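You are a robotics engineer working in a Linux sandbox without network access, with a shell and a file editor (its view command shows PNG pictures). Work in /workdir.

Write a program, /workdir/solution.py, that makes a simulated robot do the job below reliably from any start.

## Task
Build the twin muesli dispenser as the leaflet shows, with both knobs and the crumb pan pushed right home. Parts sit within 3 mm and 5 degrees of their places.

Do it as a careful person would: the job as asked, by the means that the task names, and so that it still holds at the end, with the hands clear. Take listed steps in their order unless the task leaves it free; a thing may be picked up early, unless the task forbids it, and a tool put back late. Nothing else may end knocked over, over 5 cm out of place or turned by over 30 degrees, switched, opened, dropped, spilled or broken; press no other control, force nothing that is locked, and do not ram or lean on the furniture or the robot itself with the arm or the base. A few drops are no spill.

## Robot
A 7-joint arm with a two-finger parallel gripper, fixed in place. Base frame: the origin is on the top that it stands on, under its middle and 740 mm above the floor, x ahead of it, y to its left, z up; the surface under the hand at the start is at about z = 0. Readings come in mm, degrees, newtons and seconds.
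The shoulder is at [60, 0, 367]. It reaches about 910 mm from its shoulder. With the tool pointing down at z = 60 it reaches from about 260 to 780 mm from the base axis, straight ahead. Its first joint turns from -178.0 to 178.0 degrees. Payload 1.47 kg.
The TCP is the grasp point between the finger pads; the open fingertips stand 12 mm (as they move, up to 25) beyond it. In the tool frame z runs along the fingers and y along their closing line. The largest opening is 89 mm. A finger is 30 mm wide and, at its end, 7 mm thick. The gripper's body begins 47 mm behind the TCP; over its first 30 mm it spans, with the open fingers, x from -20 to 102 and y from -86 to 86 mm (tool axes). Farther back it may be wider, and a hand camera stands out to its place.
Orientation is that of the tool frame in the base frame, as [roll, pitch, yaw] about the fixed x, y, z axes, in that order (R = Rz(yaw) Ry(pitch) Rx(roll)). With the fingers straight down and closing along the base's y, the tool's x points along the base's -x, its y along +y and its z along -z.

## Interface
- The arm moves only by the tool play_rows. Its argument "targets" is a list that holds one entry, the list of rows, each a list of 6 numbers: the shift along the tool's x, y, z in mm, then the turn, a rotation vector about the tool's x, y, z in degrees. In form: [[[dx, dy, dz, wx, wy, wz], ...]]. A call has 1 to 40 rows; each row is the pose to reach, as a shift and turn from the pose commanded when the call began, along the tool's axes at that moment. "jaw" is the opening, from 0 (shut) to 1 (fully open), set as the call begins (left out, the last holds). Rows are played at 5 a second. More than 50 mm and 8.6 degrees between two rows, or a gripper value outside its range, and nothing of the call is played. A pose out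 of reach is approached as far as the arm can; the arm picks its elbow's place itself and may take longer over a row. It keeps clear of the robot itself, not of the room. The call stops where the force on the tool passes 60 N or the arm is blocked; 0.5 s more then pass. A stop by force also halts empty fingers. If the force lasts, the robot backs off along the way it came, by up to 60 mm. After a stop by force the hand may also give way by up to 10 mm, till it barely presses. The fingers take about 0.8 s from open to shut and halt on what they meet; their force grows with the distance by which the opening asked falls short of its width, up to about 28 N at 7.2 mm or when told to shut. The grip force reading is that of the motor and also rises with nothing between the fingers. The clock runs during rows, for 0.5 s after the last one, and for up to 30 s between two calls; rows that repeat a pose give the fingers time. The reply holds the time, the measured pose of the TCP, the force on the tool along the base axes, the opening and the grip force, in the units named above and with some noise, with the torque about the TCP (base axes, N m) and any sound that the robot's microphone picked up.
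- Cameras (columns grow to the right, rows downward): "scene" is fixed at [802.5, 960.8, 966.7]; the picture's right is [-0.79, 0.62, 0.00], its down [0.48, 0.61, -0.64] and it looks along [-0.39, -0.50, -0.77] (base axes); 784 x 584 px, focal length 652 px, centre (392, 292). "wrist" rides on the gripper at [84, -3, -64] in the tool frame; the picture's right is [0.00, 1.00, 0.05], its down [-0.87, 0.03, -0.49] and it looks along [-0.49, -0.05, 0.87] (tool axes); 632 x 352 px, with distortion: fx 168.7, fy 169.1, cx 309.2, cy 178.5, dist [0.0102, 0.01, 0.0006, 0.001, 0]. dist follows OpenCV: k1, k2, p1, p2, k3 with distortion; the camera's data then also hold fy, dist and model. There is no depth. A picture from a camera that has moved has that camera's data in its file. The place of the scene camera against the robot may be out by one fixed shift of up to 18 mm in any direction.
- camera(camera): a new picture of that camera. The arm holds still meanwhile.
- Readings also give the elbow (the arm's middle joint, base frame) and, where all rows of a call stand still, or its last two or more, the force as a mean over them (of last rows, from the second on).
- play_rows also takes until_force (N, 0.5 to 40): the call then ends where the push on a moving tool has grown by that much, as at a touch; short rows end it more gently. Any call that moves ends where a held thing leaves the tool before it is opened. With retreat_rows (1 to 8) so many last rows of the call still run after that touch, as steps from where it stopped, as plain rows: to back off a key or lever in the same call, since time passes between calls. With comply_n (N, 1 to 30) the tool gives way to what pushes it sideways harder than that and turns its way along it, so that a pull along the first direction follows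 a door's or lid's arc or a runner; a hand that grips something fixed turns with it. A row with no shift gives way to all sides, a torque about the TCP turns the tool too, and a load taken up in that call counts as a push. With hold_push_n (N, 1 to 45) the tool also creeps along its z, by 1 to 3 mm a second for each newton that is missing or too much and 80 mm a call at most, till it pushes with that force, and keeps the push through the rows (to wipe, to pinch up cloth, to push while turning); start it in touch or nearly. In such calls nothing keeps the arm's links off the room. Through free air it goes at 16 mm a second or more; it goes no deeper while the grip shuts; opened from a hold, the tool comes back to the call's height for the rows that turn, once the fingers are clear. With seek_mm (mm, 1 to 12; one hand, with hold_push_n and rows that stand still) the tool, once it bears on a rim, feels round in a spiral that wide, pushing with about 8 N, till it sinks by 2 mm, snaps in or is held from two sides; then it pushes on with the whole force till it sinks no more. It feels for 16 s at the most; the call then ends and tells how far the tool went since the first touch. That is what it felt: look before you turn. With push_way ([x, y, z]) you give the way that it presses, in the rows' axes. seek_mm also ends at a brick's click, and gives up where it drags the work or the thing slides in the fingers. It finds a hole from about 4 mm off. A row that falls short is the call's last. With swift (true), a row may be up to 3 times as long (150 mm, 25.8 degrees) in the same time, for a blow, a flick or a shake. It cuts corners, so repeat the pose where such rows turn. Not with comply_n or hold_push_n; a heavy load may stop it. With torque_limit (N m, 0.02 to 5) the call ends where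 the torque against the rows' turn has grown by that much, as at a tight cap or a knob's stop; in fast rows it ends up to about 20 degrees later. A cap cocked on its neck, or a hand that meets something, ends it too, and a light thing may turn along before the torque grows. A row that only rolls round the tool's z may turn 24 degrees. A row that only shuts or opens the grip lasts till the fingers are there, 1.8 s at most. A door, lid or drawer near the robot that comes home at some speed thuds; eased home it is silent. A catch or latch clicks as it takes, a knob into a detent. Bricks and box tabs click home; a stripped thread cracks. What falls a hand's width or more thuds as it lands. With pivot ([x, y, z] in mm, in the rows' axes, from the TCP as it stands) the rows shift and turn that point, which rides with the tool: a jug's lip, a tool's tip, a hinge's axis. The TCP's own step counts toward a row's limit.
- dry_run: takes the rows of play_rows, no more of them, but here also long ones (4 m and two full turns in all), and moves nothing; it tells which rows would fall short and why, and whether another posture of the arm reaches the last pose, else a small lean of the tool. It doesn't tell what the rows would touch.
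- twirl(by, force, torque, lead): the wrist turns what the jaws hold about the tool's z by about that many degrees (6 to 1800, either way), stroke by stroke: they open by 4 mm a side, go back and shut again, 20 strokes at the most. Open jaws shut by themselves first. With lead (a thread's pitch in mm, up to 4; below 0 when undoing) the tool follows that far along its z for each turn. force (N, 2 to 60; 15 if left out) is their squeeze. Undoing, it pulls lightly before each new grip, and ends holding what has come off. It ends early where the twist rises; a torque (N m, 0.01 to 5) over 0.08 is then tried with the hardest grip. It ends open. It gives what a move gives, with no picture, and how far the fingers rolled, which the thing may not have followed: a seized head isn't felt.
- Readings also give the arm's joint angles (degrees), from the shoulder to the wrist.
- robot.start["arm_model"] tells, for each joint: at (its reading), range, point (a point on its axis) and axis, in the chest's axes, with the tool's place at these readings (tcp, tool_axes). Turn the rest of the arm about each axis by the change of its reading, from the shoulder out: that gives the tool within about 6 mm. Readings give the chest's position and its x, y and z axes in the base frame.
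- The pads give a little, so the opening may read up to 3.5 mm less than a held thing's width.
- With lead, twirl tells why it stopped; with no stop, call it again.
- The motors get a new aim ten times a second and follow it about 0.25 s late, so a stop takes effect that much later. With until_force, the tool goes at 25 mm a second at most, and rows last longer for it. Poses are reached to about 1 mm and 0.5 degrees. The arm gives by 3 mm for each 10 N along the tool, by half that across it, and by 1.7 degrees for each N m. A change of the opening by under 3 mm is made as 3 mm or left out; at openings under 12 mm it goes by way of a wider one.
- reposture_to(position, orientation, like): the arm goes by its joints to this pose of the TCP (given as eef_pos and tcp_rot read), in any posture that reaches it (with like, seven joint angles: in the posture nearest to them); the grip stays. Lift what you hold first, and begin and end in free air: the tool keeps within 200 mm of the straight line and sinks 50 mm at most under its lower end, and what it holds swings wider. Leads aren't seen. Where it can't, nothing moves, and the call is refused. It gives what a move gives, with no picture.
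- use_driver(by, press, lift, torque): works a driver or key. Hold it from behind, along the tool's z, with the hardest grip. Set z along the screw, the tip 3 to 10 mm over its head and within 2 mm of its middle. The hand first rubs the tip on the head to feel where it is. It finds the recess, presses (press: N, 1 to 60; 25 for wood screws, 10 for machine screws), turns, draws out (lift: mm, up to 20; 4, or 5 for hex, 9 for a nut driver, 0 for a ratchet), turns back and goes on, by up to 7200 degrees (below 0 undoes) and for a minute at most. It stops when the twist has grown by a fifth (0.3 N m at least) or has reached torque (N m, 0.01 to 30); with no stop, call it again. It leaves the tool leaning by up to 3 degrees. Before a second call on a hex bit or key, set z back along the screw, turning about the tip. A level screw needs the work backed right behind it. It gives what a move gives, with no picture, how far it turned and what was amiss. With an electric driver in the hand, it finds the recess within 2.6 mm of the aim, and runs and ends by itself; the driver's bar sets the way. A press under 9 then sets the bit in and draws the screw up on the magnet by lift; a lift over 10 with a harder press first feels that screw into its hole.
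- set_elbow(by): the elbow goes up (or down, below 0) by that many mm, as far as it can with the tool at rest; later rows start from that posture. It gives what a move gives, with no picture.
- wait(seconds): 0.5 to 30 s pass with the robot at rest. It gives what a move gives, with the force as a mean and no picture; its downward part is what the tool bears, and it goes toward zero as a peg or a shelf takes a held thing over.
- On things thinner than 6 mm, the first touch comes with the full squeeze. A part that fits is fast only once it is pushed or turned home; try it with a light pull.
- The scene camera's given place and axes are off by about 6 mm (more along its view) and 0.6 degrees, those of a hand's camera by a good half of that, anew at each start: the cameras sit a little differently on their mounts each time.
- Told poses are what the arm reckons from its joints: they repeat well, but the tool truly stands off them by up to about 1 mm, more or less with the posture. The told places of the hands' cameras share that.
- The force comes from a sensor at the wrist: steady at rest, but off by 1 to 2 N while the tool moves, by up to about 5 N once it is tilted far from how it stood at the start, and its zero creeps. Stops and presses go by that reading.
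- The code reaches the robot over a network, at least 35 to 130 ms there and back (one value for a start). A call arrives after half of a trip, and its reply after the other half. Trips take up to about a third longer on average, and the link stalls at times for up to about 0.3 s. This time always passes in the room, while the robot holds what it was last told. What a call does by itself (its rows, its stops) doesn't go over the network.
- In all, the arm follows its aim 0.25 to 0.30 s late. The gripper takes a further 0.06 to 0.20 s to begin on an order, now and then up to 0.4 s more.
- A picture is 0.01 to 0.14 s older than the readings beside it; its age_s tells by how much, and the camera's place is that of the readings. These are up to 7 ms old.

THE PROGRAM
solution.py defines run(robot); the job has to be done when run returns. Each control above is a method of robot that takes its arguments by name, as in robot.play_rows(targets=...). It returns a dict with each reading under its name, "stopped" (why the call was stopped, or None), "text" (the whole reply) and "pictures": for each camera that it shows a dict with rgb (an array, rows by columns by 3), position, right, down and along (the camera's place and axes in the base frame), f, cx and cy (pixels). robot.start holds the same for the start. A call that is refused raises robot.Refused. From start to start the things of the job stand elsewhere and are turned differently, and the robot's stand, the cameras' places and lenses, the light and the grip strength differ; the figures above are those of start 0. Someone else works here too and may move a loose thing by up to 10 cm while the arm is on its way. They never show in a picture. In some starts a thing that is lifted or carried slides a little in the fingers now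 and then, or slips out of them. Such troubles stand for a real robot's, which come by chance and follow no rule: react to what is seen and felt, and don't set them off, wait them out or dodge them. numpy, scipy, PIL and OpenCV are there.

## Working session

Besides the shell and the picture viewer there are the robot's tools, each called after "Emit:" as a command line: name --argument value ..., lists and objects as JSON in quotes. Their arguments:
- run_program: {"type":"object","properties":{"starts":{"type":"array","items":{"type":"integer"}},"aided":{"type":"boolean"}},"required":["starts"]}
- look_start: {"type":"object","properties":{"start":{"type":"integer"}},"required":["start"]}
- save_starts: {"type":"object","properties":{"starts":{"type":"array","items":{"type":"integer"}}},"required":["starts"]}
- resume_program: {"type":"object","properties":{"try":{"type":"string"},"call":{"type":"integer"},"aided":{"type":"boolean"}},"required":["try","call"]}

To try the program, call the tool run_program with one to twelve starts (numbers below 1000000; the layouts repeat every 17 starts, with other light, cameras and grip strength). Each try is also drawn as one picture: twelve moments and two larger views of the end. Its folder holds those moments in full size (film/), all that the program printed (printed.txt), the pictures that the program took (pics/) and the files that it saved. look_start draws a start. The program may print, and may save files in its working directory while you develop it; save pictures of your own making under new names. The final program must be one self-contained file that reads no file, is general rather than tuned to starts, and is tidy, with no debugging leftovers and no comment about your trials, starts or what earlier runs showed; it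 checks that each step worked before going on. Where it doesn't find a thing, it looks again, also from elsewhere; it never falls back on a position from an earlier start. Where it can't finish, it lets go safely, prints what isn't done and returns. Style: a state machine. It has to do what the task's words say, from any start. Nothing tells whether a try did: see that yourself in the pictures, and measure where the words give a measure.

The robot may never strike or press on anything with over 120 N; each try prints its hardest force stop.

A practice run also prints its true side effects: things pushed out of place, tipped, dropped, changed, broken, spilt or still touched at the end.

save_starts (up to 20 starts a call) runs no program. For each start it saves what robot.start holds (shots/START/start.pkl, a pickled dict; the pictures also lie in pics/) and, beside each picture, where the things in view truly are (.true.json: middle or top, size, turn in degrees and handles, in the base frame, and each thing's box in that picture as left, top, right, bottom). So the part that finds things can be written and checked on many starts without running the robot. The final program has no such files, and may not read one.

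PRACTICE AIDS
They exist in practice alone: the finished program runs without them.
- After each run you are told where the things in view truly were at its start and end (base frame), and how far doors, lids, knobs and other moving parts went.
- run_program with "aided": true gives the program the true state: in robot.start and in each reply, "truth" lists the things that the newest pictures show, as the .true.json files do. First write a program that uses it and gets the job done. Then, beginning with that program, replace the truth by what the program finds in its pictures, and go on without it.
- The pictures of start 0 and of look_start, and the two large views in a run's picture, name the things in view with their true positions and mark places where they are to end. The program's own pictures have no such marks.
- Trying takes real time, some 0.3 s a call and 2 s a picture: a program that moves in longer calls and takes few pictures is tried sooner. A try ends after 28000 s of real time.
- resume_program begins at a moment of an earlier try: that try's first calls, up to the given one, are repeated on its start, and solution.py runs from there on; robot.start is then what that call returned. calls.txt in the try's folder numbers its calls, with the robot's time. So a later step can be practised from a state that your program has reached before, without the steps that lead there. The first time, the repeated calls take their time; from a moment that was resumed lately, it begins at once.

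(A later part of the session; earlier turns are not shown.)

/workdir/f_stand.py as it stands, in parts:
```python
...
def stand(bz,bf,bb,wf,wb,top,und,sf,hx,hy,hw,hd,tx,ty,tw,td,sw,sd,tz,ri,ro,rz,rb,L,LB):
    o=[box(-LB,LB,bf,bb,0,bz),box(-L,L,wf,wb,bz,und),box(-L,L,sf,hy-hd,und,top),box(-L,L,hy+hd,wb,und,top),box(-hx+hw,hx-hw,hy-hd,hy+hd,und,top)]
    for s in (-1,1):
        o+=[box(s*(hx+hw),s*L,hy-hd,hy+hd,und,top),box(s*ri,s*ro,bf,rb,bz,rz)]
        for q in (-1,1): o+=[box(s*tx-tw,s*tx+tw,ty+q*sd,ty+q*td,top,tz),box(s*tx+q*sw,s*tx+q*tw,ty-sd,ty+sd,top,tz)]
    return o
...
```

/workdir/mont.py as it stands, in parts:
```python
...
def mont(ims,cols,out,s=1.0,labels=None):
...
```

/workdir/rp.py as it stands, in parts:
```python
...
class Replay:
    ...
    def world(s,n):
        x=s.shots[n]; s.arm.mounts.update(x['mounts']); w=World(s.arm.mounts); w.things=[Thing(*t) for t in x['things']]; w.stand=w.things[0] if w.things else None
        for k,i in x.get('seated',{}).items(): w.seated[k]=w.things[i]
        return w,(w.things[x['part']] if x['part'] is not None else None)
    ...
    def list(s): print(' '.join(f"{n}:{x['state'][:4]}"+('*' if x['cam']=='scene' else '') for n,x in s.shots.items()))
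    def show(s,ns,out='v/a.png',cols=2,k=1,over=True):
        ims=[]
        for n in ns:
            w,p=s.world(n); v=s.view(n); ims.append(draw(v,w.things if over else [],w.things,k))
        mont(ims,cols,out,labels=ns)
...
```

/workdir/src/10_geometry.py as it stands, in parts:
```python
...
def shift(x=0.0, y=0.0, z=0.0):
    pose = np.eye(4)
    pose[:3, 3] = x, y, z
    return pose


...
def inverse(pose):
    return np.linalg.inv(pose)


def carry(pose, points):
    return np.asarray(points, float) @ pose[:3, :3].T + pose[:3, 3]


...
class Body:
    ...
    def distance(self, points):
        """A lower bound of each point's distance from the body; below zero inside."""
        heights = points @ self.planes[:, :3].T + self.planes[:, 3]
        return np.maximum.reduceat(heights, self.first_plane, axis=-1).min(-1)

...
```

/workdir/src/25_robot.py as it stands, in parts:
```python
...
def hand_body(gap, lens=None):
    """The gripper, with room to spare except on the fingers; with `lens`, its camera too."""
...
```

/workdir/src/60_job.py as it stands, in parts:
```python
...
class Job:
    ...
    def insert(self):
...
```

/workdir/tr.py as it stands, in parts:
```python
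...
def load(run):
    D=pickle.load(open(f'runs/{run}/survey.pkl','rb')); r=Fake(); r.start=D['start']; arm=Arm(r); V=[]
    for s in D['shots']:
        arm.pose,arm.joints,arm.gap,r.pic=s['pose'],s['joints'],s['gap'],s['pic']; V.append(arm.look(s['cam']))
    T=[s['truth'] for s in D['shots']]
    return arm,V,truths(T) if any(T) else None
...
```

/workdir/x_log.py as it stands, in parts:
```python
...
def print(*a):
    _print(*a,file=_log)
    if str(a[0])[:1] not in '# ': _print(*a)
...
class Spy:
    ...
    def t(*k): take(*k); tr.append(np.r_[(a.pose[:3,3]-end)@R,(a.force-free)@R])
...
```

```bash
cd /workdir && cat src/60_job.py x_aid.py x_log.py rp.py ed.py
```

```text
# --------------------------------------------------------------------------
# The job
# --------------------------------------------------------------------------

State = enum.Enum("State", "SURVEY SEARCH CHOOSE APPROACH GRASP CARRY INSERT RELEASE PUSH CHECK "
                           "RECOVER FINISH DONE")

TOUCH = 2.2  # newtons that tell of a touch; about twice as many slide the stand
GIVE = 0.15  # mm by which the arm gives sideways to each newton


class Job:
    """The state machine.  Each state is a method that returns the next state."""

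    def __init__(self, robot):
        self.arm = Arm(robot)
        self.world = World(self.arm.mounts)
        self.strategy = Strategy(self.arm, self.world)
        self.plan = self.step = self.part = None
        self.hold = None  # the tool's pose on the part, while it is held
        self.views = []  # the pictures since anything was last moved
        self.way_back = []  # poses that lead back to free air, the nearest last
        self.troubles = 0

    def run(self):
        state = State.SURVEY
        while state is not State.DONE:
            try:
                state = getattr(self, state.name.lower())()
            except Stuck as trouble:
                print(f"{state.name}: {trouble}")
                state = State.RECOVER

    # ---- what the states share

    @property
    def goal(self):
        goals = self.world.goals(self.step) if self.step else [self.plan.goal]
        return min(goals, key=lambda goal: apart(goal, self.plan.goal)[1])

    def look(self):
        """A picture from the hand, which also tells anew how a held part sits in it."""
        if self.hold is not None:
            self.part.pose = self.arm.pose @ inverse(self.hold)
        view = self.arm.look("wrist")
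        if self.hold is not None:
            self.world.follow_held(self.part, view)
            self.hold = inverse(self.part.pose) @ self.arm.pose
        return view

    def travel(self, pose, joints):
        """Goes to a pose in free air, round everything that is known."""
        arm, held, load = self.arm, None, np.zeros((0, 3))
        if self.hold is not None:
            held = self.part
            load = held.at(inverse(self.hold)).world(thinned(held.shape.skin, 300))
        route = self.strategy.planner(held).route(arm.joints, joints, arm.gap, load)
        if not route:
            raise Stuck("there is no clear way")
        self.way_back = []
        for stop in route[:-1]:
            arm.swing(stop)
        arm.swing(joints, pose)

    def creep(self, end, way, free):
        """Feels along `way` to a little past the place `end`, giving way sideways.

        `free` is the force reading without any touch.  Returns how far short of
        `end` the tool was stopped, or None if nothing stopped it.
        """
        arm, rubs = self.arm, 0
        guided = (end - arm.pose[:3, 3]) @ way - 14
        while True:
            push, short = arm.force - free, (end - arm.pose[:3, 3]) @ way
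            against, sideways = -push @ way, push - way * (push @ way)
            sideways *= GIVE * (length(sideways) > 0.8)
            rubs = rubs + 1 if against > TOUCH else 0
            if rubs > (2 if sideways.any() and short > 3 else 0):
                return short
            if short < -5:
                return None
            stride = 0 if rubs else 1 if against > 1 else np.clip(short - 1, 1.2, 12 if short < guided else 2.2)
            arm.move_by(sideways + stride * way)

    # ---- the states

    def survey(self):
        return State.CHOOSE

    def choose(self):
        steps = [step for step in STEPS if step.label not in self.world.seated]
        if not steps:
            return State.FINISH
        self.plan, self.step = self.strategy.next_move(steps)
        if not self.plan:
            return State.FINISH
        self.part = self.plan.part
        return State.APPROACH

    def approach(self):
        arm, part, pick = self.arm, self.part, self.plan.pick
        self.travel(*pick.empty)
        arm.open_to(pick.opening)
        hover = shift(*pick.back) @ pick.contact

        def contact():
            self.world.follow(part, self.look())
            pose = part.pose @ self.plan.take
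            if max(apart(pose, pick.contact)) > 5:
                raise Stuck(f"the {part.name} is not where it was")
            return pose

        contact()
        self.way_back = [pick.empty[0]]
        arm.move(hover)
        close = shift(*0.7 * pick.back) @ contact()
        self.way_back.append(hover)
        arm.move(close, 10)
        arm.settle(close)
        arm.move_by(-0.7 * pick.back, 4, until_force=5)
        contact()
        return State.GRASP

    def grasp(self):
        arm, plan = self.arm, self.plan
        arm.open_to(0)
        if not plan.width - 4.5 < arm.gap < plan.width + 3 or arm.gap < 1.2:
            arm.open_to(plan.pick.opening)
            raise Stuck("the fingers did not close on the part")
        # The pads centre and square the part, but leave it as it is in their own plane.
        off = inverse(self.part.pose @ plan.take) @ arm.pose
        self.hold = plan.hold @ shift(*off[:3, 3] * (1, 0, 1)) @ turn(y=turn_vector(off)[1])
        self.part.views, self.way_back = [], [plan.pick.loaded[0]]
        for leg in plan.pick.legs:
            arm.move_by(leg, 6)
        arm.move(plan.pick.loaded[0], 20)
        return State.CARRY

    def carry(self):
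        arm, put, world = self.arm, self.plan.put, self.world
        self.travel(*put.loaded)
        views = [self.look()]
        if self.step:
            world.follow_stand(views)
        self.way_back = [put.loaded[0]]
        for offset in np.cumsum(put.legs, 0)[::-1]:
            arm.move(shift(*offset) @ self.goal @ self.hold, 15)
            self.way_back.append(arm.aim)
        views.append(self.look())
        if self.step:
            world.follow_stand(views)
            if self.step.into in world.seated:
                refit(world.seated[self.step.into], views, world.things, (0.6, 0.6, 0, 0, 0, 0.6), (4, 3, 2, 1.5))
        return State.INSERT

    def insert(self):
        arm, leg, target = self.arm, self.world.legs(self.step)[0], self.goal @ self.hold
        way = -unit(leg)
        arm.settle(shift(*leg + 3 * way) @ target)
        free, across = arm.force, self.world.stand.pose[:3, 0]
        for x, y in ((0, 1), (0, -1), (1, 0), (-1, 0), (1, 1), (-1, -1), (1, -1), (-1, 1)):
            short = self.creep(target[:3, 3], way, free)
            if short is None and self.part.name != "knob":
                break
            if short is None or short < np.clip(0.3 * length(leg), 5, 8):
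                self.home = short is not None and short < 1.5
                arm.move_by(-0.5 * way)
                return State.RELEASE
            arm.move_by(-4 * way)
            arm.settle(shift(*1.5 * (x * across + y * np.cross(way, across)) - (short + 3) * way) @ target)
        raise Stuck("the part does not go in")

    def release(self):
        arm, put = self.arm, self.plan.put
        self.part.pose, self.hold = arm.pose @ inverse(self.hold), None
        arm.open_to(put.opening)
        self.way_back = [put.empty[0]]
        arm.move_by(put.back, 10)
        self.views = [self.look()]
        arm.move(put.empty[0])
        return State.PUSH if self.step and self.step.part in PUSH_POINTS and (self.step.short or not self.home) else State.CHECK

    def push(self):
        arm, part, world = self.arm, self.part, self.world
        world.follow_stand(self.views)
        way = world.stand.pose[:3, 1]
        home = part.at(world.seat(self.step)).world(PUSH_POINTS[part.name])
        stroke = max(1, (home - part.world(PUSH_POINTS[part.name])) @ way) * way
        push = self.strategy.planner(part).push(home - stroke, stroke)
        if not push:
            raise Stuck("there is no room to push")
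        arm.open_to(0)
        self.travel(*push.empty)
        self.way_back = [push.empty[0]]
        arm.move(shift(*push.back) @ push.contact, 15)
        self.way_back.append(arm.aim)
        free, end = arm.force, shift(*stroke) @ push.contact
        arm.move(shift(*-5 * way) @ end, 4)
        self.short = self.creep(end[:3, 3], way, free)
        arm.move(shift(*push.back) @ push.contact, 10)
        self.views = [self.look()]
        arm.move(push.empty[0])
        return State.CHECK

    def check(self):
        world, part = self.world, self.part
        self.views.append(self.look())
        if self.step:
            world.follow_stand(self.views)
            part.pose = world.seat(self.step)
            world.follow_seated(part, self.views)
            part.pose = world.seat(self.step)
            world.seated[self.step.label] = part
        return State.CHOOSE

    def recover(self):
        self.troubles += 1
        if self.hold is not None and self.arm.gap < max(1.2, self.plan.width - 8):
            self.hold = None
            self.world.things.remove(self.part)
        while self.way_back:
            self.arm.move(self.way_back.pop(), 10)
        self.look()
        if self.troubles > 6:
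            return State.FINISH
        return State.SEARCH if self.hold is None else State.CARRY

    def search(self):
        return State.CHOOSE

    def finish(self):
        return State.DONE


def run(robot):
    Job(robot).run()
# ---- DEV aided survey
def true_thing(t,size):
    n=NAMES.get(t['name'],t['name'])
    if n not in SHAPES: return None
    R=turn(z=t['yaw'])
    if n=='leaflet': size=t['size'][0]/443
    if n=='hopper' and t['tilt']>45:
        h=t['foot_top_z'][1]-t['foot_top_z'][0]; R=R@(turn(x=-90) if h<98*size else turn(y=90))
    if n=='holder' and t['tilt']>100: R=R@DOWN
    return Thing(n,shift(*t['centre'])@R@shift(*-SHAPES[n].body.middle*size),size)
def aided_survey(self):
    arm=self.arm; c=arm.chain; w=self.world; V=[]
    def go(p,h):
        b=c.bearing(p); r=np.clip(length((p-c.shoulder)[:2]),300,660)
        T=c.around(b,r,340)@turn(z=h-b)@DOWN; q=c.postures(T)[0]; q0=arm.joints
        arm.swing(q,T)
    sc=arm.robot.start['pictures']['scene']; hit=sc['position']-sc['along']*sc['position'][2]/sc['along'][2]; b0=c.bearing(hit); r0=length((hit-c.shoulder)[:2])
    arm.move(shift(z=max(0,360-arm.pose[2,3]))@arm.aim)
    for b in (b0-15,b0+10): go(c.around(b,r0+20,0)[:3,3],b); V.append(arm.look('wrist'))
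    w.find_stand(V,hit)
    for a in (-110,0,110):
        p=w.stand.world((-30,-40,0)); T=shift(p[0],p[1],235)@turn(z=c.bearing(p)+a)@DOWN; arm.swing(c.postures(T)[0],T); V.append(arm.look('wrist'))
    for k,(x,y) in enumerate([(100,130),(400,-60),(200,-130),(-20,-130),(-230,-130),(-430,-80)]):
        go(carry(w.stand.pose,(x,y,0)),heading(w.stand.pose)-90); V.append(arm.look('wrist'))
    T=c.around(c.bearing(w.stand.world((-430,0,0))),380,420)@DOWN; arm.swing(c.postures(T)[0],T); self.aside=T,arm.joints
    arm.look('scene'); w.calibrate_wrist(V)
    for s in LOG['shots']:
        for t in s['truth']:
            x=true_thing(t,w.stand.size)
            if x and not any(o.name==x.name and length(o.middle-x.middle)<10 for o in w.things):
                if x.name=='hopper' and x.pose[2,2]<.5:
                    x=max([x,x.at(shift(*x.middle)@HALF_TURN@shift(*-x.middle)@x.pose)],key=lambda y:match(y,V,[]))
                w.things.append(x)
    for r in w.named('rest'):
        for e in self.strategy.planner().lookouts(r.middle,2,arm.joints): self.travel(*e); V.append(arm.look('wrist'))
    for t in w.things: t.views=best_views(t,V,w.things,3)
    w.footprints=[t.world(t.body.corners) for t in w.things]
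    return State.CHOOSE
Job.survey=aided_survey

def aided_search(self):
    w=self.world
    if self.part not in w.things:
        self.travel(*self.aside); self.arm.look('scene')
        for t in LOG['shots'][-1]['truth']:
            x=true_thing(t,w.stand.size)
            if x and x.name==self.part.name and not any(o.name==x.name and length(o.middle-x.middle)<20 for o in w.things):
                print('fell',t)
                if t['tilt']!=(90 if x.name in('wheel','knob') else 0): return State.FINISH
                w.things.append(x); return State.CHOOSE
        return State.FINISH
    return State.CHOOSE
Job.search=aided_search
# ---- DEV logging
import pickle,re,time
np.set_printoptions(precision=1,suppress=True,linewidth=200)
_print=print; _log=open('log.txt','w',buffering=1)
def print(*a):
    _print(*a,file=_log)
    if str(a[0])[:1] not in '# ': _print(*a)
LOG=dict(shots=[]); J=[None,'']
NAMES={'crumb pan':'pan','paddle wheel':'wheel','portion knob':'knob','hopper lid':'lid','dispenser stand':'stand','parts rest':'rest','hopper holder':'holder'}
def six(T): return np.r_[T[:3,3],turn_vector(T)]
class Spy:
    def __init__(s,r): s.r=r; s.start=r.start; s.Refused=r.Refused; s.n=0
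    def __getattr__(s,k):
        def f(**a):
            j=J[0]
            try: o=getattr(s.r,k)(**a); s.n+=1
            except s.Refused as e: print("    refused",k,e,j.arm.joints.round(),np.round(a.get("like",0))); raise
            if k=='camera':
                w=j.world; arm=j.arm
                LOG['shots'].append(dict(n=s.n,cam=a['camera'],state=J[1],pose=arm.pose,joints=arm.joints,gap=arm.gap,truth=o.get('truth'),hold=j.hold,step=j.step and j.step.label,
                    part=w.things.index(j.part) if j.part in w.things else None,things=[(t.name,t.pose,t.size) for t in w.things],mounts=dict(arm.mounts),seated={k:w.things.index(t) for k,t in w.seated.items()}))
            else:
                extra={x:o[x] for x in o if x not in ('stopped','text','clock','eef_pos','tcp_rot','force','wrist_torque','finger_gap','grip_force','joint angles','elbow','truth','pictures','chest position','chest axes') and 'mean' not in x and 'joints allow' not in x and 'stopped in' not in x and 'played' not in x}
                if o['stopped'] or extra: print(f'    #{s.n} {k}',(o['stopped'] or '')[:70],extra or '','F',o.get('force'))
            return o
        return f
NOTE=[]
def f1(v): return ','.join(f'{x:.1f}'.replace('-0.0','0').replace('0.0','0') if abs(x)<9.9 else f'{x:.0f}' for x in v)
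def spy_state(name):
    f=getattr(Job,name)
    def g(s):
        J[:]=s,name; t=time.process_time(); a=s.arm; x=''; r=None
        try: r=f(s); return r
        finally:
            if name=='choose' and s.plan and r==State.APPROACH: x=f"== {s.step.label if s.step else 'park '+s.part.name} cost {s.plan.cost:.0f} w{s.plan.width:.0f} lean {lean(s.plan.pick.contact):.0f},{lean(s.plan.put.contact):.0f}"
            if name=='grasp': x=f"gap {a.gap}"
            if name=='insert' and s.hold is not None: x=f"off {f1(((a.pose@inverse(s.hold))-s.goal)[:3,3]@s.world.stand.pose[:3,:3])}"
            print(f"#{a.robot.n} {name}>{r and r.name[:4]} {x} "+' '.join(NOTE)+(f" cpu{time.process_time()-t:.0f}" if time.process_time()-t>6 else '')); NOTE.clear()
            if name in('check','recover','survey'): LOG['start']=a.robot.start; pickle.dump(LOG,open('log.pkl','wb'))
    setattr(Job,name,g)
def spy_fit(name):
    f=getattr(World,name)
    def g(s,*a,**k):
        t=s.stand if 'stand' in name else a[0]; p=t.pose; m=t.middle; r=f(s,*a,**k)
        R=J[0].arm.pose[:3,:3] if 'held' in name else s.stand.pose[:3,:3]
        if 'held' in name: t=t.at(s.seen)
        q=min((t.pose@w for w in t.shape.twins),key=lambda q:apart(p,q)[1])
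        d=np.r_[(t.middle-m)@R,turn_vector(q@inverse(p))@R]
        NOTE.append(f"{name[7:] or t.name[:4]}[{f1(d[[0,2,4]] if 'held' in name else d if 'seat' in name else d[[0,1,5]])}|{float(r)*100:.0f}]"); return r
    setattr(World,name,g)
for _s in ('follow','follow_held','follow_stand','follow_seated'): spy_fit(_s)
_creep=Job.creep
def creep(s,end,way,free,*x,**kw):
    a=s.arm; take=a.take; tr=[]; R=s.world.stand.pose[:3,:3]
    def t(*k): take(*k); tr.append(np.r_[(a.pose[:3,3]-end)@R,(a.force-free)@R])
    a.take=t; r='?'
    try: r=_creep(s,end,way,free,*x,**kw); return r
    finally:
        del a.take; LOG.setdefault('creeps',[]).append((a.robot.n,s.step and s.step.label,np.array(tr)))
        if tr: NOTE.append(f"creep({f1([r]) if isinstance(r,float) else r} Fmax {f1(abs(np.array(tr))[:,3:].max(0))})")
Job.creep=creep
for _s in State:
    if hasattr(Job,_s.name.lower()): spy_state(_s.name.lower())
def run(robot):
    try: Job(Spy(robot)).run()
    finally:
        LOG['start']=robot.start; pickle.dump(LOG,open('log.pkl','wb'))
from tr import *
class Replay:
    def __init__(s,run):
        s.run=run=glob.glob(f'runs/*{run}')[0] if not run.startswith('runs') else run
        s.L=pickle.load(open(f'{run}/log.pkl','rb')); s.r=Fake(); s.r.start=s.L['start']; s.arm=Arm(s.r); s.shots={x['n']:x for x in s.L['shots']}
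    def view(s,n):
        x=s.shots[n]; a=s.arm; a.pose,a.joints,a.gap=x['pose'],x['joints'],x['gap']
        s.r.pic=loadpic(sorted(glob.glob(f"{s.run}/pics/*.png"),key=lambda f:int(os.path.basename(f).split('_')[0]))[2+list(s.shots).index(n)]); return a.look(x['cam'])
    def world(s,n):
        x=s.shots[n]; s.arm.mounts.update(x['mounts']); w=World(s.arm.mounts); w.things=[Thing(*t) for t in x['things']]; w.stand=w.things[0] if w.things else None
        for k,i in x.get('seated',{}).items(): w.seated[k]=w.things[i]
        return w,(w.things[x['part']] if x['part'] is not None else None)
    def truth(s,n,size): return [x for x in (true_thing(t,size) for t in s.shots[n]['truth'] or []) if x]
    def list(s): print(' '.join(f"{n}:{x['state'][:4]}"+('*' if x['cam']=='scene' else '') for n,x in s.shots.items()))
    def show(s,ns,out='v/a.png',cols=2,k=1,over=True):
        ims=[]
        for n in ns:
            w,p=s.world(n); v=s.view(n); ims.append(draw(v,w.things if over else [],w.things,k))
        mont(ims,cols,out,labels=ns)
if __name__=='__main__':
    R=Replay(sys.argv[1])
    if len(sys.argv)>2: R.show([abs(int(a)) for a in sys.argv[2:]],over=int(sys.argv[2])>0)
    else: R.list()
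def sub(p,a,b):
    s=open(p).read(); assert s.count(a)>=1,(p,a); open(p,'w').write(s.replace(a,b))
def cut(p,a,b,new):
    s=open(p).read(); i=s.index(a); j=s.index(b,i+1) if b else len(s); open(p,'w').write(s[:i]+new+s[j:])
PARTS,ROBOT,VIS,FIND,WORLD,ARM,PLAN,JOB=['src/%s.py'%n for n in ('20_parts','25_robot','30_vision','35_find','37_world','40_arm','50_plan','60_job')]
```

```bash
cd /workdir && cat tr.py dev.py mont.py t_find.py; echo ----; tail -42 runs/020_start0/log.txt | cut -c1-220
```

```text
from dev import *
NAMES={'crumb pan':'pan','paddle wheel':'wheel','portion knob':'knob','hopper lid':'lid','dispenser stand':'stand','parts rest':'rest','hopper holder':'holder'}
def true_thing(t,size):
    n=NAMES.get(t['name'],t['name'])
    if n not in SHAPES: return None
    R=turn(z=t['yaw'])
    if n=='leaflet': size=t['size'][0]/443
    if n=='hopper' and t['tilt']>45:
        h=t['foot_top_z'][1]-t['foot_top_z'][0]; R=R@(turn(x=-90) if h<98*size else turn(y=90))
    if n=='holder' and t['tilt']>100: R=R@DOWN
    return Thing(n,shift(*t['centre'])@R@shift(*-SHAPES[n].body.middle*size),size)
def truths(lists):
    T={}
    for l in lists:
        for t in l or []: T[(t['name'],round(t['centre'][0]/30),round(t['centre'][1]/30))]=t
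    size=[t for t in T.values() if 'stand' in t['name']][0]['size'][0]/320
    out=[]
    for t in T.values():
        x=true_thing(t,size)
        if x and not any(o.name==x.name and length(o.middle-x.middle)<10 for o in out): out.append(x)
    return out
class Fake:
    def camera(s,camera): return dict(pictures={camera:s.pic})
def load(run):
    D=pickle.load(open(f'runs/{run}/survey.pkl','rb')); r=Fake(); r.start=D['start']; arm=Arm(r); V=[]
    for s in D['shots']:
        arm.pose,arm.joints,arm.gap,r.pic=s['pose'],s['joints'],s['gap'],s['pic']; V.append(arm.look(s['cam']))
    T=[s['truth'] for s in D['shots']]
    return arm,V,truths(T) if any(T) else None
def err(t,T):
    c=[x for x in T if x.name==t.name]
    if not c: return np.full(3,999.),999
    x=min(c,key=lambda x:length(x.middle-t.middle))
    return t.middle-x.middle,min(apart(t.pose@w,x.pose)[1] for w in t.shape.twins)
def loadw(run):
    arm,V,T=load(run); L,m=pickle.load(open(f'runs/{run}/world.pkl','rb')); arm.mounts.update(m)
    w=World(arm.mounts); w.things=[Thing(*x) for x in L]; w.stand=w.things[0]; return arm,V,T,w
def patch(v,t,size=150,pad=1.25):
    p=v.project(t.middle)[0]; r=max(length(v.project(t.world(t.body.corners))[0]-p).max()*pad,8); k=size/2/r
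    return cv2.warpAffine(v.rgb[:,:,::-1],np.array([[k,0,size/2-k*p[0]],[0,k,size/2-k*p[1]]]),(size,size),flags=cv2.INTER_CUBIC)
def topview(things,centre,half=260,size=420,extra=()):
    im=np.full((size,size,3),255,np.uint8); k=size/2/half
    P=lambda p:np.rint(np.stack([(p[:,1]-centre[1])*k+size/2,(p[:,0]-centre[0])*k+size/2],1)).astype(np.int32)
    col=dict(chute=(0,0,220),wheel=(220,80,0),hopper=(180,180,0),rest=(0,150,200),holder=(0,150,200),hand=(0,160,0))
    for t in [PEDESTAL,*things,*extra]:
        for s in t.body.solids: cv2.polylines(im,[cv2.convexHull(P(t.world(s)))],True,col.get(t.name,(60,60,60)),1,cv2.LINE_AA)
    cv2.circle(im,tuple(map(int,P(np.array([[60.,0]]))[0])),int(50*k),(0,0,0),2); return im
def world_of(i):
    g=sorted(glob.glob(f'runs/*_start{i}/survey.pkl'))
    if g: arm,V,T=load(g[0].split('/')[1])
    else:
        r=Fake(); r.start=pickle.load(open(f'shots/{i}/start.pkl','rb')); arm=Arm(r)
        T=truths([json.load(open(f))['things'] for f in glob.glob(f'shots/{i}/pics/*.true.json')])
    st=[t for t in T if t.name=='stand'][0]
    for t in T:
        if i%17==8 and t.name=='hopper' and t.pose[2,2]<.5: t.pose=shift(*t.middle)@HALF_TURN@shift(*-t.middle)@t.pose
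    if not any(t.name=='leaflet' for t in T): T.append(Thing('leaflet',st.pose@shift(378,289),1))
    return arm,T,st
import glob,pickle,json,os,sys,time,types
import numpy as np, cv2
from mont import mont
np.set_printoptions(precision=2,suppress=True,linewidth=200)
def source(): return '\n\n'.join(open(f).read() for f in sorted(glob.glob('/workdir/src/*.py')))
for _f in sorted(glob.glob('/workdir/src/*.py')): exec(compile(open(_f).read(),_f,'exec'),globals())
def loadpic(png):
    d={k:(np.array(v) if isinstance(v,list) else v) for k,v in json.load(open(png[:-4]+'.json')).items()}
    d['rgb']=cv2.imread(png)[:,:,::-1].copy(); return d
def draw(view,things,others=(),s=2,crop=None,pad=25,col=(0,255,255)):
    im=cv2.resize(view.rgb[:,:,::-1],None,fx=s,fy=s,interpolation=cv2.INTER_CUBIC); al=[]
    for t in things:
        _,px,n=view.edge_points(t,others); al.append(px)
        for p in ((px+.5)*s-.5).round().astype(int): im[p[1]:p[1]+1+(s>2.5),p[0]:p[0]+1+(s>2.5)]=col
    al=np.vstack(al) if al else []
    if crop and len(al):
        lo=np.maximum(al.min(0)-pad,0); hi=al.max(0)+pad
        im=im[int(lo[1]*s):int(hi[1]*s),int(lo[0]*s):int(hi[0]*s)]
    return im
def drawfit(view,things,others=(),size=420,pad=12):
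    al=np.vstack([view.edge_points(t,others)[1] for t in things])
    if not len(al): return np.zeros((10,10,3),np.uint8)
    return draw(view,things,others,min(6,size/(np.ptp(al,axis=0).max()+2*pad)),True,pad)
import sys,cv2,numpy as np
def mont(ims,cols,out,s=1.0,labels=None):
    ims=[cv2.imread(i) if isinstance(i,str) else i for i in ims]
    ims=[cv2.resize(i,None,fx=s,fy=s,interpolation=cv2.INTER_AREA if s<1 else cv2.INTER_CUBIC) if s!=1 else i.copy() for i in ims]
    h=max(i.shape[0] for i in ims);w=max(i.shape[1] for i in ims)
    rows=(len(ims)+cols-1)//cols
    M=np.zeros((rows*h,cols*w,3),np.uint8)
    for k,i in enumerate(ims):
        if i.ndim==2: i=cv2.cvtColor(i,cv2.COLOR_GRAY2BGR)
        if labels: cv2.putText(i,str(labels[k]),(4,16),0,0.55,(0,255,255),2)
        M[k//cols*h:k//cols*h+i.shape[0],k%cols*w:k%cols*w+i.shape[1]]=i
    cv2.imwrite(out,M)
if __name__=='__main__':
    mont(sys.argv[4:],int(sys.argv[2]),sys.argv[1],float(sys.argv[3]),[a.split('/')[-1][:3] for a in sys.argv[4:]])
from tr import *
def survey(run,verbose=True):
    arm,V,T=load(run); c=arm.chain; SC=[v for v in V if v.camera=='scene']; sc=SC[0]; W=[v for v in V if v.camera=='wrist']
    hit=sc.eye-sc.told[:3,2]*sc.eye[2]/sc.told[2,2]; t=time.time()
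    w=World(arm.mounts); w.find_stand(V[:2],hit); w.calibrate_wrist(W)
    e,a=err(w.stand,T); print(run,'stand',e,round(a,1),round(w.stand.size-T[0].size,3),'t',round(time.time()-t),end=' | ')
    def rep(n):
        k=w.STOCK[n]; E=[err(g,T) for s,g in w.log[:k]]
        print(n[:4],' '.join(f"{s*100:.0f}"+('' if length(e)<3.5 and a<4 else '?' if a==999 else f'({length(e):.0f},{a:.0f})') for (s,g),(e,a) in zip(w.log,E)),'/',' '.join(f"{s*100:.0f}" for s,g in w.log[k:k+1]),end=' | ')
    for n in ('chute','wheel','pan'): w.find(n,W); rep(n)
    w.calibrate_scene(SC); print('sc',round(match(w.stand,SC,w.things),2),end=' | ')
    w.find_leaflet(V); rep('leaflet')
    for n in w.missing():
        if n!='leaflet': w.find(n,V); rep(n)
    print('t',round(time.time()-t),flush=True)
    pickle.dump(([(x.name,x.pose,x.size) for x in w.things],arm.mounts),open(f'runs/{run}/world.pkl','wb'))
    return arm,V,T,w
if __name__=='__main__':
    for r in sys.argv[1:]: survey(r if '_' in r else f'011_start{r}')
----
#349 approach>None  whee[0.4,-0.7,-0.3|64] whee[0,0.1,0.2|64]
APPROACH: stopped in row 5: the force on the tool changed by as much as was asked; the commanded pose now lies on the row's line, as far along as the tool got
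#352 recover>SEAR  
#352 search>CHOO  
#352 choose>APPR == right wheel cost 12 w57 lean 0,0 
    #359 play_rows stopped in row 5: the force on the tool changed by as much as was aske  F [-0.1, 0.4, 0.1]
#359 approach>None  whee[-0.1,0,0.2|68] whee[-0.1,0.1,0.1|67]
APPROACH: stopped in row 5: the force on the tool changed by as much as was asked; the commanded pose now lies on the row's line, as far along as the tool got
#362 recover>SEAR  
#362 search>CHOO  
#362 choose>APPR == right wheel cost 12 w57 lean 0,0 
    #372 play_rows stopped in row 5: the force on the tool changed by as much as was aske  F [-0.2, 0.1, 1.1]
#372 approach>None  whee[0,0,0.1|64] whee[0.1,0.1,0|65]
APPROACH: stopped in row 5: the force on the tool changed by as much as was asked; the commanded pose now lies on the row's line, as far along as the tool got
#375 recover>SEAR  
#375 search>CHOO  
#375 choose>APPR == right wheel cost 12 w57 lean 0,0 
    #384 play_rows stopped in row 5: the force on the tool changed by as much as was aske  F [-0.7, -0.3, 1.6]
#384 approach>None  whee[0,0,0.1|66] whee[0,0,0|66]
APPROACH: stopped in row 5: the force on the tool changed by as much as was asked; the commanded pose now lies on the row's line, as far along as the tool got
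#387 recover>SEAR  
#387 search>CHOO  
#387 choose>APPR == right wheel cost 12 w57 lean 0,0 
    #394 play_rows stopped in row 5: the force on the tool changed by as much as was aske  F [-0.3, 0.6, -0.1]
#394 approach>None  whee[-0.1,-0.1,0|73] whee[0.1,0.1,0|66]
APPROACH: stopped in row 5: the force on the tool changed by as much as was asked; the commanded pose now lies on the row's line, as far along as the tool got
#397 recover>SEAR  
#397 search>CHOO  
#397 choose>APPR == right wheel cost 12 w57 lean 0,0 
    #404 play_rows stopped in row 5: the force on the tool changed by as much as was aske  F [-0.1, 0.4, 0.0]
#404 approach>None  whee[-0.1,0,0|63] whee[0.1,0,0|63]
APPROACH: stopped in row 5: the force on the tool changed by as much as was asked; the commanded pose now lies on the row's line, as far along as the tool got
#407 recover>SEAR  
#407 search>CHOO  
#407 choose>APPR == right wheel cost 12 w57 lean 0,0 
    #417 play_rows stopped in row 8: the force on the tool passed its limit at 60 N (the  {'stops so far': '1, the hardest at 60 N'} F [0.3, 0.2, 0.1]
#417 approach>None  whee[0,0,0|67] whee[0,0.1,-0.1|59]
APPROACH: stopped in row 8: the force on the tool passed its limit at 60 N (the readings are from after the stop); the commanded pose is now the measured one
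    #418 play_rows  {'stops so far': '1, the hardest at 60 N'} F [0.0, 0.1, 0.0]
    #419 play_rows  {'stops so far': '1, the hardest at 60 N'} F [0.0, 0.1, -0.1]
#420 recover>FINI  
#420 finish>DONE  
```

```bash
cd /workdir && cat runs/020_start3/log.txt | cut -c1-240
```

```text
#39 survey>CHOO  
#39 choose>APPR == crumb pan cost 9 w4 lean 0,0 
#51 approach>GRAS  pan[0.1,0.3,-0.2|31] pan[-0.1,0.1,0|49] pan[0,0.1,0.1|54]
#54 grasp>CARR gap 4.0 
#60 carry>INSE  held[0,0.3,-0.1|55] stand[-2.1,1.1,-0.5|55] held[0,0,-0.2|62] stand[0.9,-0.2,-0.4|13]
#89 insert>RELE off 1.5,-0.6,2.7 creep(9.7 Fmax 0.9,0.3,3.6) creep(9.1 Fmax 0.1,0.2,2.5) creep(9.1 Fmax 0.3,0.1,3.7) creep(2.6 Fmax 0.8,0.7,4.5)
#93 release>PUSH  
#109 push>CHEC  stand[0.9,-0.2,1.0|39] creep(None Fmax 0.5,2.1,0.6)
#110 check>CHOO  stand[0.6,4.8,0.2|37] seated[-0.8,0.8,1.5,1.1,0.6,-0.4|35]
#110 choose>APPR == muesli tag cost 9 w4 lean 0,0 
#121 approach>GRAS  mues[0.1,-0.1,-0.9|41] mues[0.1,-0.1,0.3|63] mues[0,0,0|40]
#124 grasp>CARR gap 4.0 
#129 carry>INSE  held[-4.3,2.2,-24|57] stand[-0.5,1.7,-0.1|69] held[-0.1,0.1,0|30] stand[0.6,-0.1,-0.1|59]
#141 insert>RELE off -0.9,-0.5,5.6 creep(5.6 Fmax 0.6,1.2,4.9)
#145 release>CHEC  
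#146 check>CHOO  stand[-0.6,-0.2,0|57] seated[0.4,0,-0.4,0.2,0.3,-0.6|70]
#146 choose>APPR == granola tag cost 1 w4 lean 0,0 
#155 approach>GRAS  gran[0.8,-1.2,0|28] gran[-0.1,0,0.3|77] gran[0,0,-0.1|66]
#158 grasp>CARR gap 4.0 
#163 carry>INSE  held[0,-0.4,-0.3|69] stand[-0.6,0.3,0|54] held[0,0.1,0.3|72] stand[-0.2,-0.1,0.1|54]
#198 insert>RELE off 2.0,0.1,1.8 creep(13 Fmax 2.5,0.5,4.6) creep(13 Fmax 0.5,1.3,4.2) creep(14 Fmax 0.5,0.6,3.9) creep(1.8 Fmax 0.2,0.2,2.7)
#202 release>CHEC  
#203 check>CHOO  stand[-0.5,0.1,-0.2|53] seated[0.7,0.3,-0.1,0.6,0.8,-0.4|56]
#203 choose>APPR == left chute cost 11 w56 lean 0,0  cpu10
#214 approach>GRAS  chut[0,-0.3,1.6|42] chut[0.1,0.4,1.0|42] chut[0.1,-0.1,0|37]
#217 grasp>CARR gap 56.8 
#221 carry>INSE  held[0,0.5,-0.1|34] stand[0.8,-0.1,0.3|49] held[0,0.3,0|34] stand[0.1,0.2,-0.1|54]
#252 insert>RELE off -0.8,2.0,1.2 creep(22 Fmax 1.5,2.4,6.1) creep(22 Fmax 0.1,1.9,3.4) creep(1.2 Fmax 1.4,1.6,4.3)
#256 release>CHEC  
#257 check>CHOO  stand[-0.9,1.4,-0.4|51] seated[0.8,0.7,-0.5,0.6,-0.4,-0.1|45]
#257 choose>APPR == right chute cost 40 w56 lean 30,30 
#269 approach>GRAS  chut[2.4,1.5,-0.1|46] chut[-0.5,-0.7,0.4|39] chut[0,-0.1,0.1|32]
#272 grasp>CARR gap 56.0 
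#281 carry>INSE  held[0.1,-0.1,-0.8|40] stand[-0.7,-0.5,-0.5|48] held[0.1,-0.2,-0.7|37] stand[0.1,0.9,0.2|47]
#310 insert>RELE off 0,1.5,1.3 creep(23 Fmax 1.2,2.3,6.9) creep(25 Fmax 0.2,1.3,4.7) creep(1.3 Fmax 0.6,0.8,4.0)
#314 release>CHEC  
#315 check>CHOO  stand[0.1,-0.4,-0.1|48] seated[0.8,1.2,-1.2,0.4,-0.4,-0.5|67]
#315 choose>APPR == right wheel cost 6 w56 lean 0,0 
#323 approach>GRAS  whee[0.4,-0.6,0.1|46] whee[-0.2,-0.5,-0.1|32] whee[1.0,-0.3,0|41]
#326 grasp>CARR gap 56.0 
#330 carry>INSE  held[-0.2,0.7,3.0|39] stand[0.2,-0.3,0.1|57] held[0,0.4,0.3|47] stand[0.3,-0.2,0.1|55]
#347 insert>RELE off 0,0.4,1.5 creep(1.5 Fmax 0.8,0.3,3.4)
#351 release>CHEC  
#352 check>CHOO  stand[-0.1,0.2,0|62] seated[-0.2,0.3,-0.5,0,-0.5,-0.2|47]
#352 choose>APPR == park wheel cost 59 w56 lean 15,0  cpu9
#365 approach>GRAS  whee[0.3,0,-0.7|46] whee[0.4,0.2,-0.6|38] whee[0,0.2,-0.5|35]
#368 grasp>CARR gap 58.0 
#372 carry>INSE  held[0,-0.4,0.1|19] held[0,0.2,0.2|21]
#384 insert>RELE off 0.4,-0.2,5.9 creep(5.9 Fmax 1.1,1.6,4.5)
#388 release>CHEC  
#389 check>CHOO  
#389 choose>APPR == left wheel cost 21 w56 lean 0,0 
#397 approach>GRAS  whee[-2.3,-2.8,-0.5|41] whee[-0.1,-0.4,-0.6|29] whee[0.5,-1.0,-0.2|26]
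#400 grasp>CARR gap 56.0 
#404 carry>INSE  held[0,3.6,3.4|33] stand[0,-0.5,-0.3|53] held[-0.5,-0.4,-9.1|38] stand[0,0,0|54]
#431 insert>RELE off 2.1,-1.0,3.1 creep(3.1 Fmax 1.9,1.0,5.2)
#435 release>CHEC  
#436 check>CHOO  stand[1.1,-1.4,0.7|50] seated[0.3,1.7,-0.5,-0.2,-1.1,-0.2|58]
#436 choose>APPR == right knob cost 21 w31 lean 0,0 
#448 approach>GRAS  knob[0.5,-0.3,-0.2|37] knob[-0.3,-0.2,0|57] knob[0.1,0.1,0|62]
#451 grasp>CARR gap 31.6 
#456 carry>INSE  held[0,0.3,-0.2|42] stand[-0.2,0.6,0.2|49] held[0,0,-0.5|43] stand[-0.1,0.3,-0.1|51]
#477 insert>RELE off 0.1,2.9,1.0 creep(-2.8 Fmax 1.0,2.2,2.1)
#481 release>CHEC  
#482 check>CHOO  stand[0.1,0.1,0.3|46] seated[0.3,2.3,0.4,0.2,0,0.5|49]
#482 choose>APPR == left knob cost 25 w31 lean 0,0 
#493 approach>GRAS  knob[0.3,-0.5,0.2|36] knob[0,0.2,0|52] knob[0.1,0,-0.1|50]
#496 grasp>CARR gap 32.0 
#501 carry>INSE  held[0,-0.4,-0.5|44] stand[0.3,0.7,-0.1|49] held[0,-0.1,-0.4|45] stand[0.2,0,0|52]
#521 insert>RELE off -0.9,5.8,1.5 creep(None Fmax 0.9,1.9,1.9)
#525 release>PUSH  
#540 push>CHEC  stand[-0.8,1.0,0|39] creep(None Fmax 0.3,2.2,0.1)
#541 check>CHOO  stand[0.4,3.0,-1.0|51] seated[-0.8,0.6,0.3,-0.1,0,0.9|42]
#541 choose>APPR == right hopper cost 2 w3 lean 0,0 
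#553 approach>GRAS  hopp[0.3,-1.1,0.3|32] hopp[-0.3,0,-0.1|32] hopp[-0.2,0.1,0|27]
#556 grasp>CARR gap 2.9 
#561 carry>INSE  held[0,0,-0.1|34] stand[-0.6,-1.5,-0.2|50] held[0,0.4,0.1|32] stand[-0.1,-0.1,0|51]
#584 insert>RELE off -0.2,2.0,2.0 creep(16 Fmax 0.1,0.6,2.6) creep(15 Fmax 0.2,0.5,3.4) creep(2.1 Fmax 0.1,0.7,3.1)
#588 release>CHEC  
#589 check>CHOO  stand[0.1,0.5,-0.2|56] seated[-0.8,1.9,0.4,-0.3,0.1,0.2|32]
#589 choose>APPR == left hopper cost 2 w3 lean 0,0 
#602 approach>GRAS  hopp[0.6,-1.0,0.3|40] hopp[-0.2,0.2,-0.3|40] hopp[-0.1,0.1,-0.1|41]
#605 grasp>CARR gap 2.9 
#610 carry>INSE  held[0,1.0,-0.1|35] stand[0.6,-0.6,0.3|46] held[0,1.0,-0.1|36] stand[0,0.1,0.2|50]
#623 insert>RELE off -0.7,0.9,1.8 creep(1.6 Fmax 0.7,0.3,4.3)
#627 release>CHEC  
#628 check>CHOO  stand[0,-2.0,-0.5|39] seated[-1.4,-0.7,0,-0.4,0.4,1.7|34]
#628 choose>APPR == right lid cost 1 w22 lean 0,0 
#639 approach>GRAS  lid[0.5,0.9,0.5|64] lid[-0.5,-0.1,0.1|40] lid[-0.2,-0.1,-0.1|30]
#642 grasp>CARR gap 22.0 
#647 carry>INSE  held[0,1.5,-0.5|42] stand[-0.2,1.8,0.7|52] held[0,0.3,-0.4|48] stand[-0.2,0.8,-0.1|54]
#659 insert>RELE off 0.5,-0.5,1.1 creep(1.1 Fmax 0.2,0.4,3.2)
#663 release>CHEC  
#664 check>CHOO  stand[-0.4,-0.3,0.1|45] seated[0.3,0.2,0,-0.1,1.0,0.4|57]
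#664 choose>APPR == left lid cost 6 w22 lean 15,15 
#676 approach>GRAS  lid[0.5,-1.1,1.1|74] lid[0.2,-0.1,0.4|61] lid[0.2,0.1,0.2|34]
#679 grasp>CARR gap 21.6 
#684 carry>INSE  held[-0.2,0.9,0.3|51] stand[1.3,0.1,0.1|59] held[-0.3,1.2,0.1|56] stand[0.1,0,-0.1|56]
#695 insert>RELE off -0.2,0,2.6 creep(2.6 Fmax 0.2,0.5,4.7)
#699 release>CHEC  
#700 check>CHOO  stand[0.5,0.6,0|55] seated[-0.1,-1.1,-0.2,-0.3,0.7,-1.2|59]
#700 choose>FINI  
#700 finish>DONE  
```

```bash
cd /workdir && export OMP_NUM_THREADS=1 OPENBLAS_NUM_THREADS=1 && cat > t_hist.py <<'E'
import pickle,sys,glob
L=pickle.load(open(glob.glob(f'runs/*{sys.argv[1]}')[0]+'/log.pkl','rb'))
for key in sys.argv[2:]:
    last=None; out=[]
    for s in L['shots']:
        c=sorted((tuple(t['centre']),t['yaw'],t['tilt']) for t in s['truth'] or [] if key in t['name'])
        if c and not (last and set(c)<=last): out.append(f"{s['n']}{s['state'][:3]}:"+' '.join(f"{list(x[0])},{x[1]},{x[2]}".replace(' ','') for x in c if not last or x not in last)); last=(last or set())|set(c)
    print(key,' | '.join(out))
E
python3 t_hist.py 020_start3 muesli stand; python3 t_hist.py 020_start0 wheel; grep -n "right wheel" -B3 -A3 runs/020_start0/log.txt | head -20 | cut -c1-200; tail -12 runs/020_start5/log.txt | cut -c1-200; python3 rp.py 020_start0 | tail -c 400
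```

```text
muesli 4sur:[401.0,503.0,19.0],-81.0,0 | 127car:[297.0,86.0,201.0],-78.0,0 | 129car:[295.0,88.0,160.0],-78.0,24 | 144rel:[294.0,89.0,144.0],-78.0,18 | 255rel:[292.0,87.0,144.0],-78.0,17 | 313rel:[292.0,87.0,144.0],-79.0,17 | 434rel:[297.0,88.0,144.0],-79.0,18 | 480rel:[296.0,89.0,144.0],-79.0,18 | 524rel:[290.0,86.0,144.0],-79.0,17 | 539pus:[289.0,86.0,144.0],-79.0,17
stand 4sur:[252.0,207.0,59.0],102.0,0 | 108pus:[245.0,206.0,59.0],102.0,0 | 255rel:[244.0,204.0,59.0],101.0,0 | 434rel:[246.0,205.0,59.0],102.0,0 | 480rel:[245.0,205.0,59.0],102.0,0 | 524rel:[241.0,204.0,59.0],101.0,0
wheel 3sur:[311.0,96.0,20.0],88.0,90 [370.0,565.0,20.0],113.0,90 | 316car:[282.0,245.0,274.0],84.0,90 | 318car:[282.0,246.0,229.0],84.0,90 | 338rel:[282.0,245.0,158.0],84.0,90 | 397rec:[283.0,245.0,158.0],84.0,90 | 420rec:[283.0,246.0,158.0],84.0,90
49-#335 insert>RELE off 0.6,0.4,0.5 creep(0.5 Fmax 0.3,0.4,3.0)
50-#339 release>CHEC  
51-#340 check>CHOO  stand[0.5,-0.1,-0.1|60] seated[0.5,0.5,1.0,0.3,1.2,0|63]
52:#340 choose>APPR == right wheel cost 13 w57 lean 0,0 
53-    #349 play_rows stopped in row 5: the force on the tool changed by as much as was aske  F [-0.5, -0.1, 1.0]
54-#349 approach>None  whee[0.4,-0.7,-0.3|64] whee[0,0.1,0.2|64]
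55-APPROACH: stopped in row 5: the force on the tool changed by as much as was asked; the commanded pose now lies on the row's line, as far along as the tool got
56-#352 recover>SEAR  
57-#352 search>CHOO  
58:#352 choose>APPR == right wheel cost 12 w57 lean 0,0 
59-    #359 play_rows stopped in row 5: the force on the tool changed by as much as was aske  F [-0.1, 0.4, 0.1]
60-#359 approach>None  whee[-0.1,0,0.2|68] whee[-0.1,0.1,0.1|67]
61-APPROACH: stopped in row 5: the force on the tool changed by as much as was asked; the commanded pose now lies on the row's line, as far along as the tool got
62-#362 recover>SEAR  
63-#362 search>CHOO  
64:#362 choose>APPR == right wheel cost 12 w57 lean 0,0 
65-    #372 play_rows stopped in row 5: the force on the tool changed by as much as was aske  F [-0.2, 0.1, 1.1]
66-#372 approach>None  whee[0,0,0.1|64] whee[0.1,0.1,0|65]
67-APPROACH: stopped in row 5: the force on the tool changed by as much as was asked; the commanded pose now lies on the row's line, as far along as the tool got
68-#375 recover>SEAR  
#390 choose>APPR == right knob cost 20 w31 lean 0,0 
#399 approach>GRAS  knob[-0.1,-0.7,0.2|39] knob[-0.2,-0.1,-0.3|61] knob[-0.3,-0.2,-0.1|59]
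#402 grasp>CARR gap 31.7 
#406 carry>INSE  held[0.3,2.2,3.0|42] stand[-0.2,1.5,-0.1|48] held[0,0.4,0.3|44] stand[-0.1,0.1,0|54]
#425 insert>RELE off 0.7,0.8,3.2 creep(-0.8 Fmax 0.9,2.4,2.5)
#429 release>CHEC  
#430 check>CHOO  stand[0.6,-0.9,0.2|51] seated[-0.3,0.6,-0.3,1.1,0.1,0.1|50]
#430 choose>APPR == left knob cost 26 w31 lean 15,15 
#434 approach>None  knob[-61,-20,97|53]
APPROACH: the knob is not where it was
#435 recover>FINI  
#435 finish>DONE  
arr 188:rele 190:chec 193:appr 195:appr 198:appr 204:carr 206:carr 249:rele 251:chec 259:appr 261:appr 267:appr 277:carr 279:carr 296:rele 298:chec 302:appr 304:appr 310:appr 316:carr 318:carr 338:rele 340:chec 345:appr 347:appr 352:reco 355:appr 357:appr 362:reco 365:appr 367:appr 375:reco 378:appr 380:appr 387:reco 390:appr 392:appr 397:reco 400:appr 402:appr 407:reco 410:appr 412:appr 420:reco
```

```bash
cd /workdir && export OMP_NUM_THREADS=1 OPENBLAS_NUM_THREADS=1 && python3 rp.py 020_start3 127 129 144 146 && sed -n 125,146p runs/020_start3/calls.txt | cut -c1-200
```

```text
125 179.2 s reposture_to
126 180.9 s reposture_to
127 181.0 s camera
128 182.6 s play_rows
129 182.7 s camera
130 183.9 s play_rows
131 184.9 s play_rows
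132 185.9 s play_rows
133 187.0 s play_rows
134 188.0 s play_rows
135 189.0 s play_rows
136 190.3 s play_rows
137 191.3 s play_rows
138 192.3 s play_rows
139 193.4 s play_rows
140 194.4 s play_rows
141 195.4 s play_rows
142 197.7 s play_rows
143 199.7 s play_rows
144 199.8 s camera
145 201.2 s play_rows
146 201.3 s camera
```

View /workdir/v/a.png

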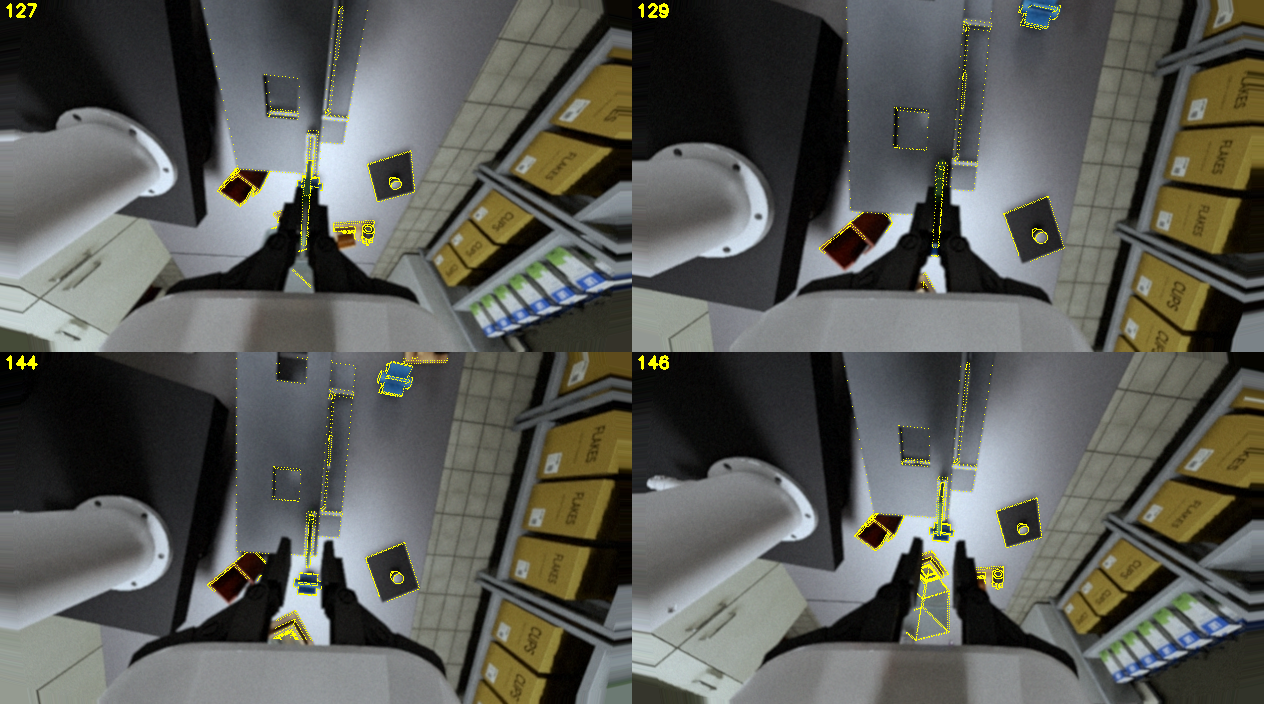

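```bash
cd /workdir && export OMP_NUM_THREADS=1 OPENBLAS_NUM_THREADS=1 && cat > /tmp/a.py <<'E'
import sys; sys.path.insert(0,'/workdir')
from rp import *
R=Replay('020_start0')
for n in (347,412):
    w,p=R.world(n); x=R.shots[n]; print(x['pose'],x['gap'],x['joints'],R.arm.lens, inverse(w.stand.pose)@x['pose'])
    for dz in (30,36,45,55):
        T=shift(z=-dz)@x['pose']; b=hand_body(round(x['gap']),R.arm.lens)
        o=[]
        for t in w.things:
            L=carry(inverse(T),t.world(t.shape.skin)); d=b.distance(L); k=d.argmin()
            if d[k]<30: o.append(f'{t.name} {d[k]:.0f} {L[k].round()}')
        print(dz,o)
R.show([347,412],over=False)
ims=[cv2.imread('v/a.png')]+[cv2.imread(f) for f in sorted(glob.glob('runs/020_start0/film/*'))[-3:-1]]
print([i.shape for i in ims],sorted(os.listdir('runs/020_start0/film')))
mont(ims[1:],2,'v/b.png',0.8)
E
python3 /tmp/a.py
```

```text
[[ -0.03  -1.     0.   311.1 ]
 [ -1.     0.03  -0.    95.9 ]
 [  0.    -0.    -1.    84.9 ]
 [  0.     0.     0.     1.  ]] 77.6 [ 19.6   2.1   1.3 169.    0.    8.9 112.7] (np.float64(85.0), np.float64(-2.0), np.float64(-64.0)) [[  -1.     -0.08    0.   -215.26]
 [  -0.08    1.     -0.    -36.64]
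 [   0.     -0.     -1.     85.37]
 [   0.      0.      0.      1.  ]]
30 ['stand 17 [-52.  -4. -72.]', 'muesli tag 20 [-59.   4. -98.]', 'wheel 11 [ -2. -29.  27.]']
36 ['stand 16 [-52.  -4. -78.]', 'muesli tag 20 [-59.   4. -96.]', 'wheel 11 [ -8. -29.  26.]']
45 ['stand 14 [-52.  -4. -87.]', 'muesli tag 20 [-59.   4. -97.]', 'wheel 11 [ -8. -29.  20.]']
55 ['stand 13 [-52.  -4. -97.]', 'muesli tag 16 [ -59.    4. -143.]', 'wheel 11 [ -8. -29.  10.]']
[[ -0.03  -1.     0.   311.6 ]
 [ -1.     0.03   0.    96.6 ]
 [ -0.    -0.    -1.    85.1 ]
 [  0.     0.     0.     1.  ]] 77.6 [ 19.5   2.1   1.4 169.   -0.2   8.8 112.7] (np.float64(85.0), np.float64(-2.0), np.float64(-64.0)) [[  -1.     -0.09    0.   -214.51]
 [  -0.09    1.     -0.    -37.05]
 [  -0.     -0.     -1.     85.57]
 [   0.      0.      0.      1.  ]]
30 ['stand 17 [-51.  -4. -72.]', 'muesli tag 20 [-59.   4. -97.]', 'wheel 11 [-1. 29. 27.]']
36 ['stand 15 [-51.  -4. -78.]', 'muesli tag 20 [-59.   4. -96.]', 'wheel 11 [ 7. 29. 24.]']
45 ['stand 13 [-51.  -4. -87.]', 'muesli tag 20 [-59.   4. -97.]', 'wheel 11 [ 6. 29. 26.]']
55 ['stand 12 [-51.  -4. -97.]', 'muesli tag 15 [ -59.    4. -143.]', 'wheel 11 [ 6. 29. 16.]']
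[(352, 1264, 3), (400, 640, 3), (400, 640, 3)] ['00_0s.png', '01_25s.png', '02_43s.png', '03_81s.png', '04_105s.png', '05_146s.png', '06_185s.png', '07_229s.png', '08_286s.png', '09_394s.png', '10_488s.png', '11_580s.png']
```

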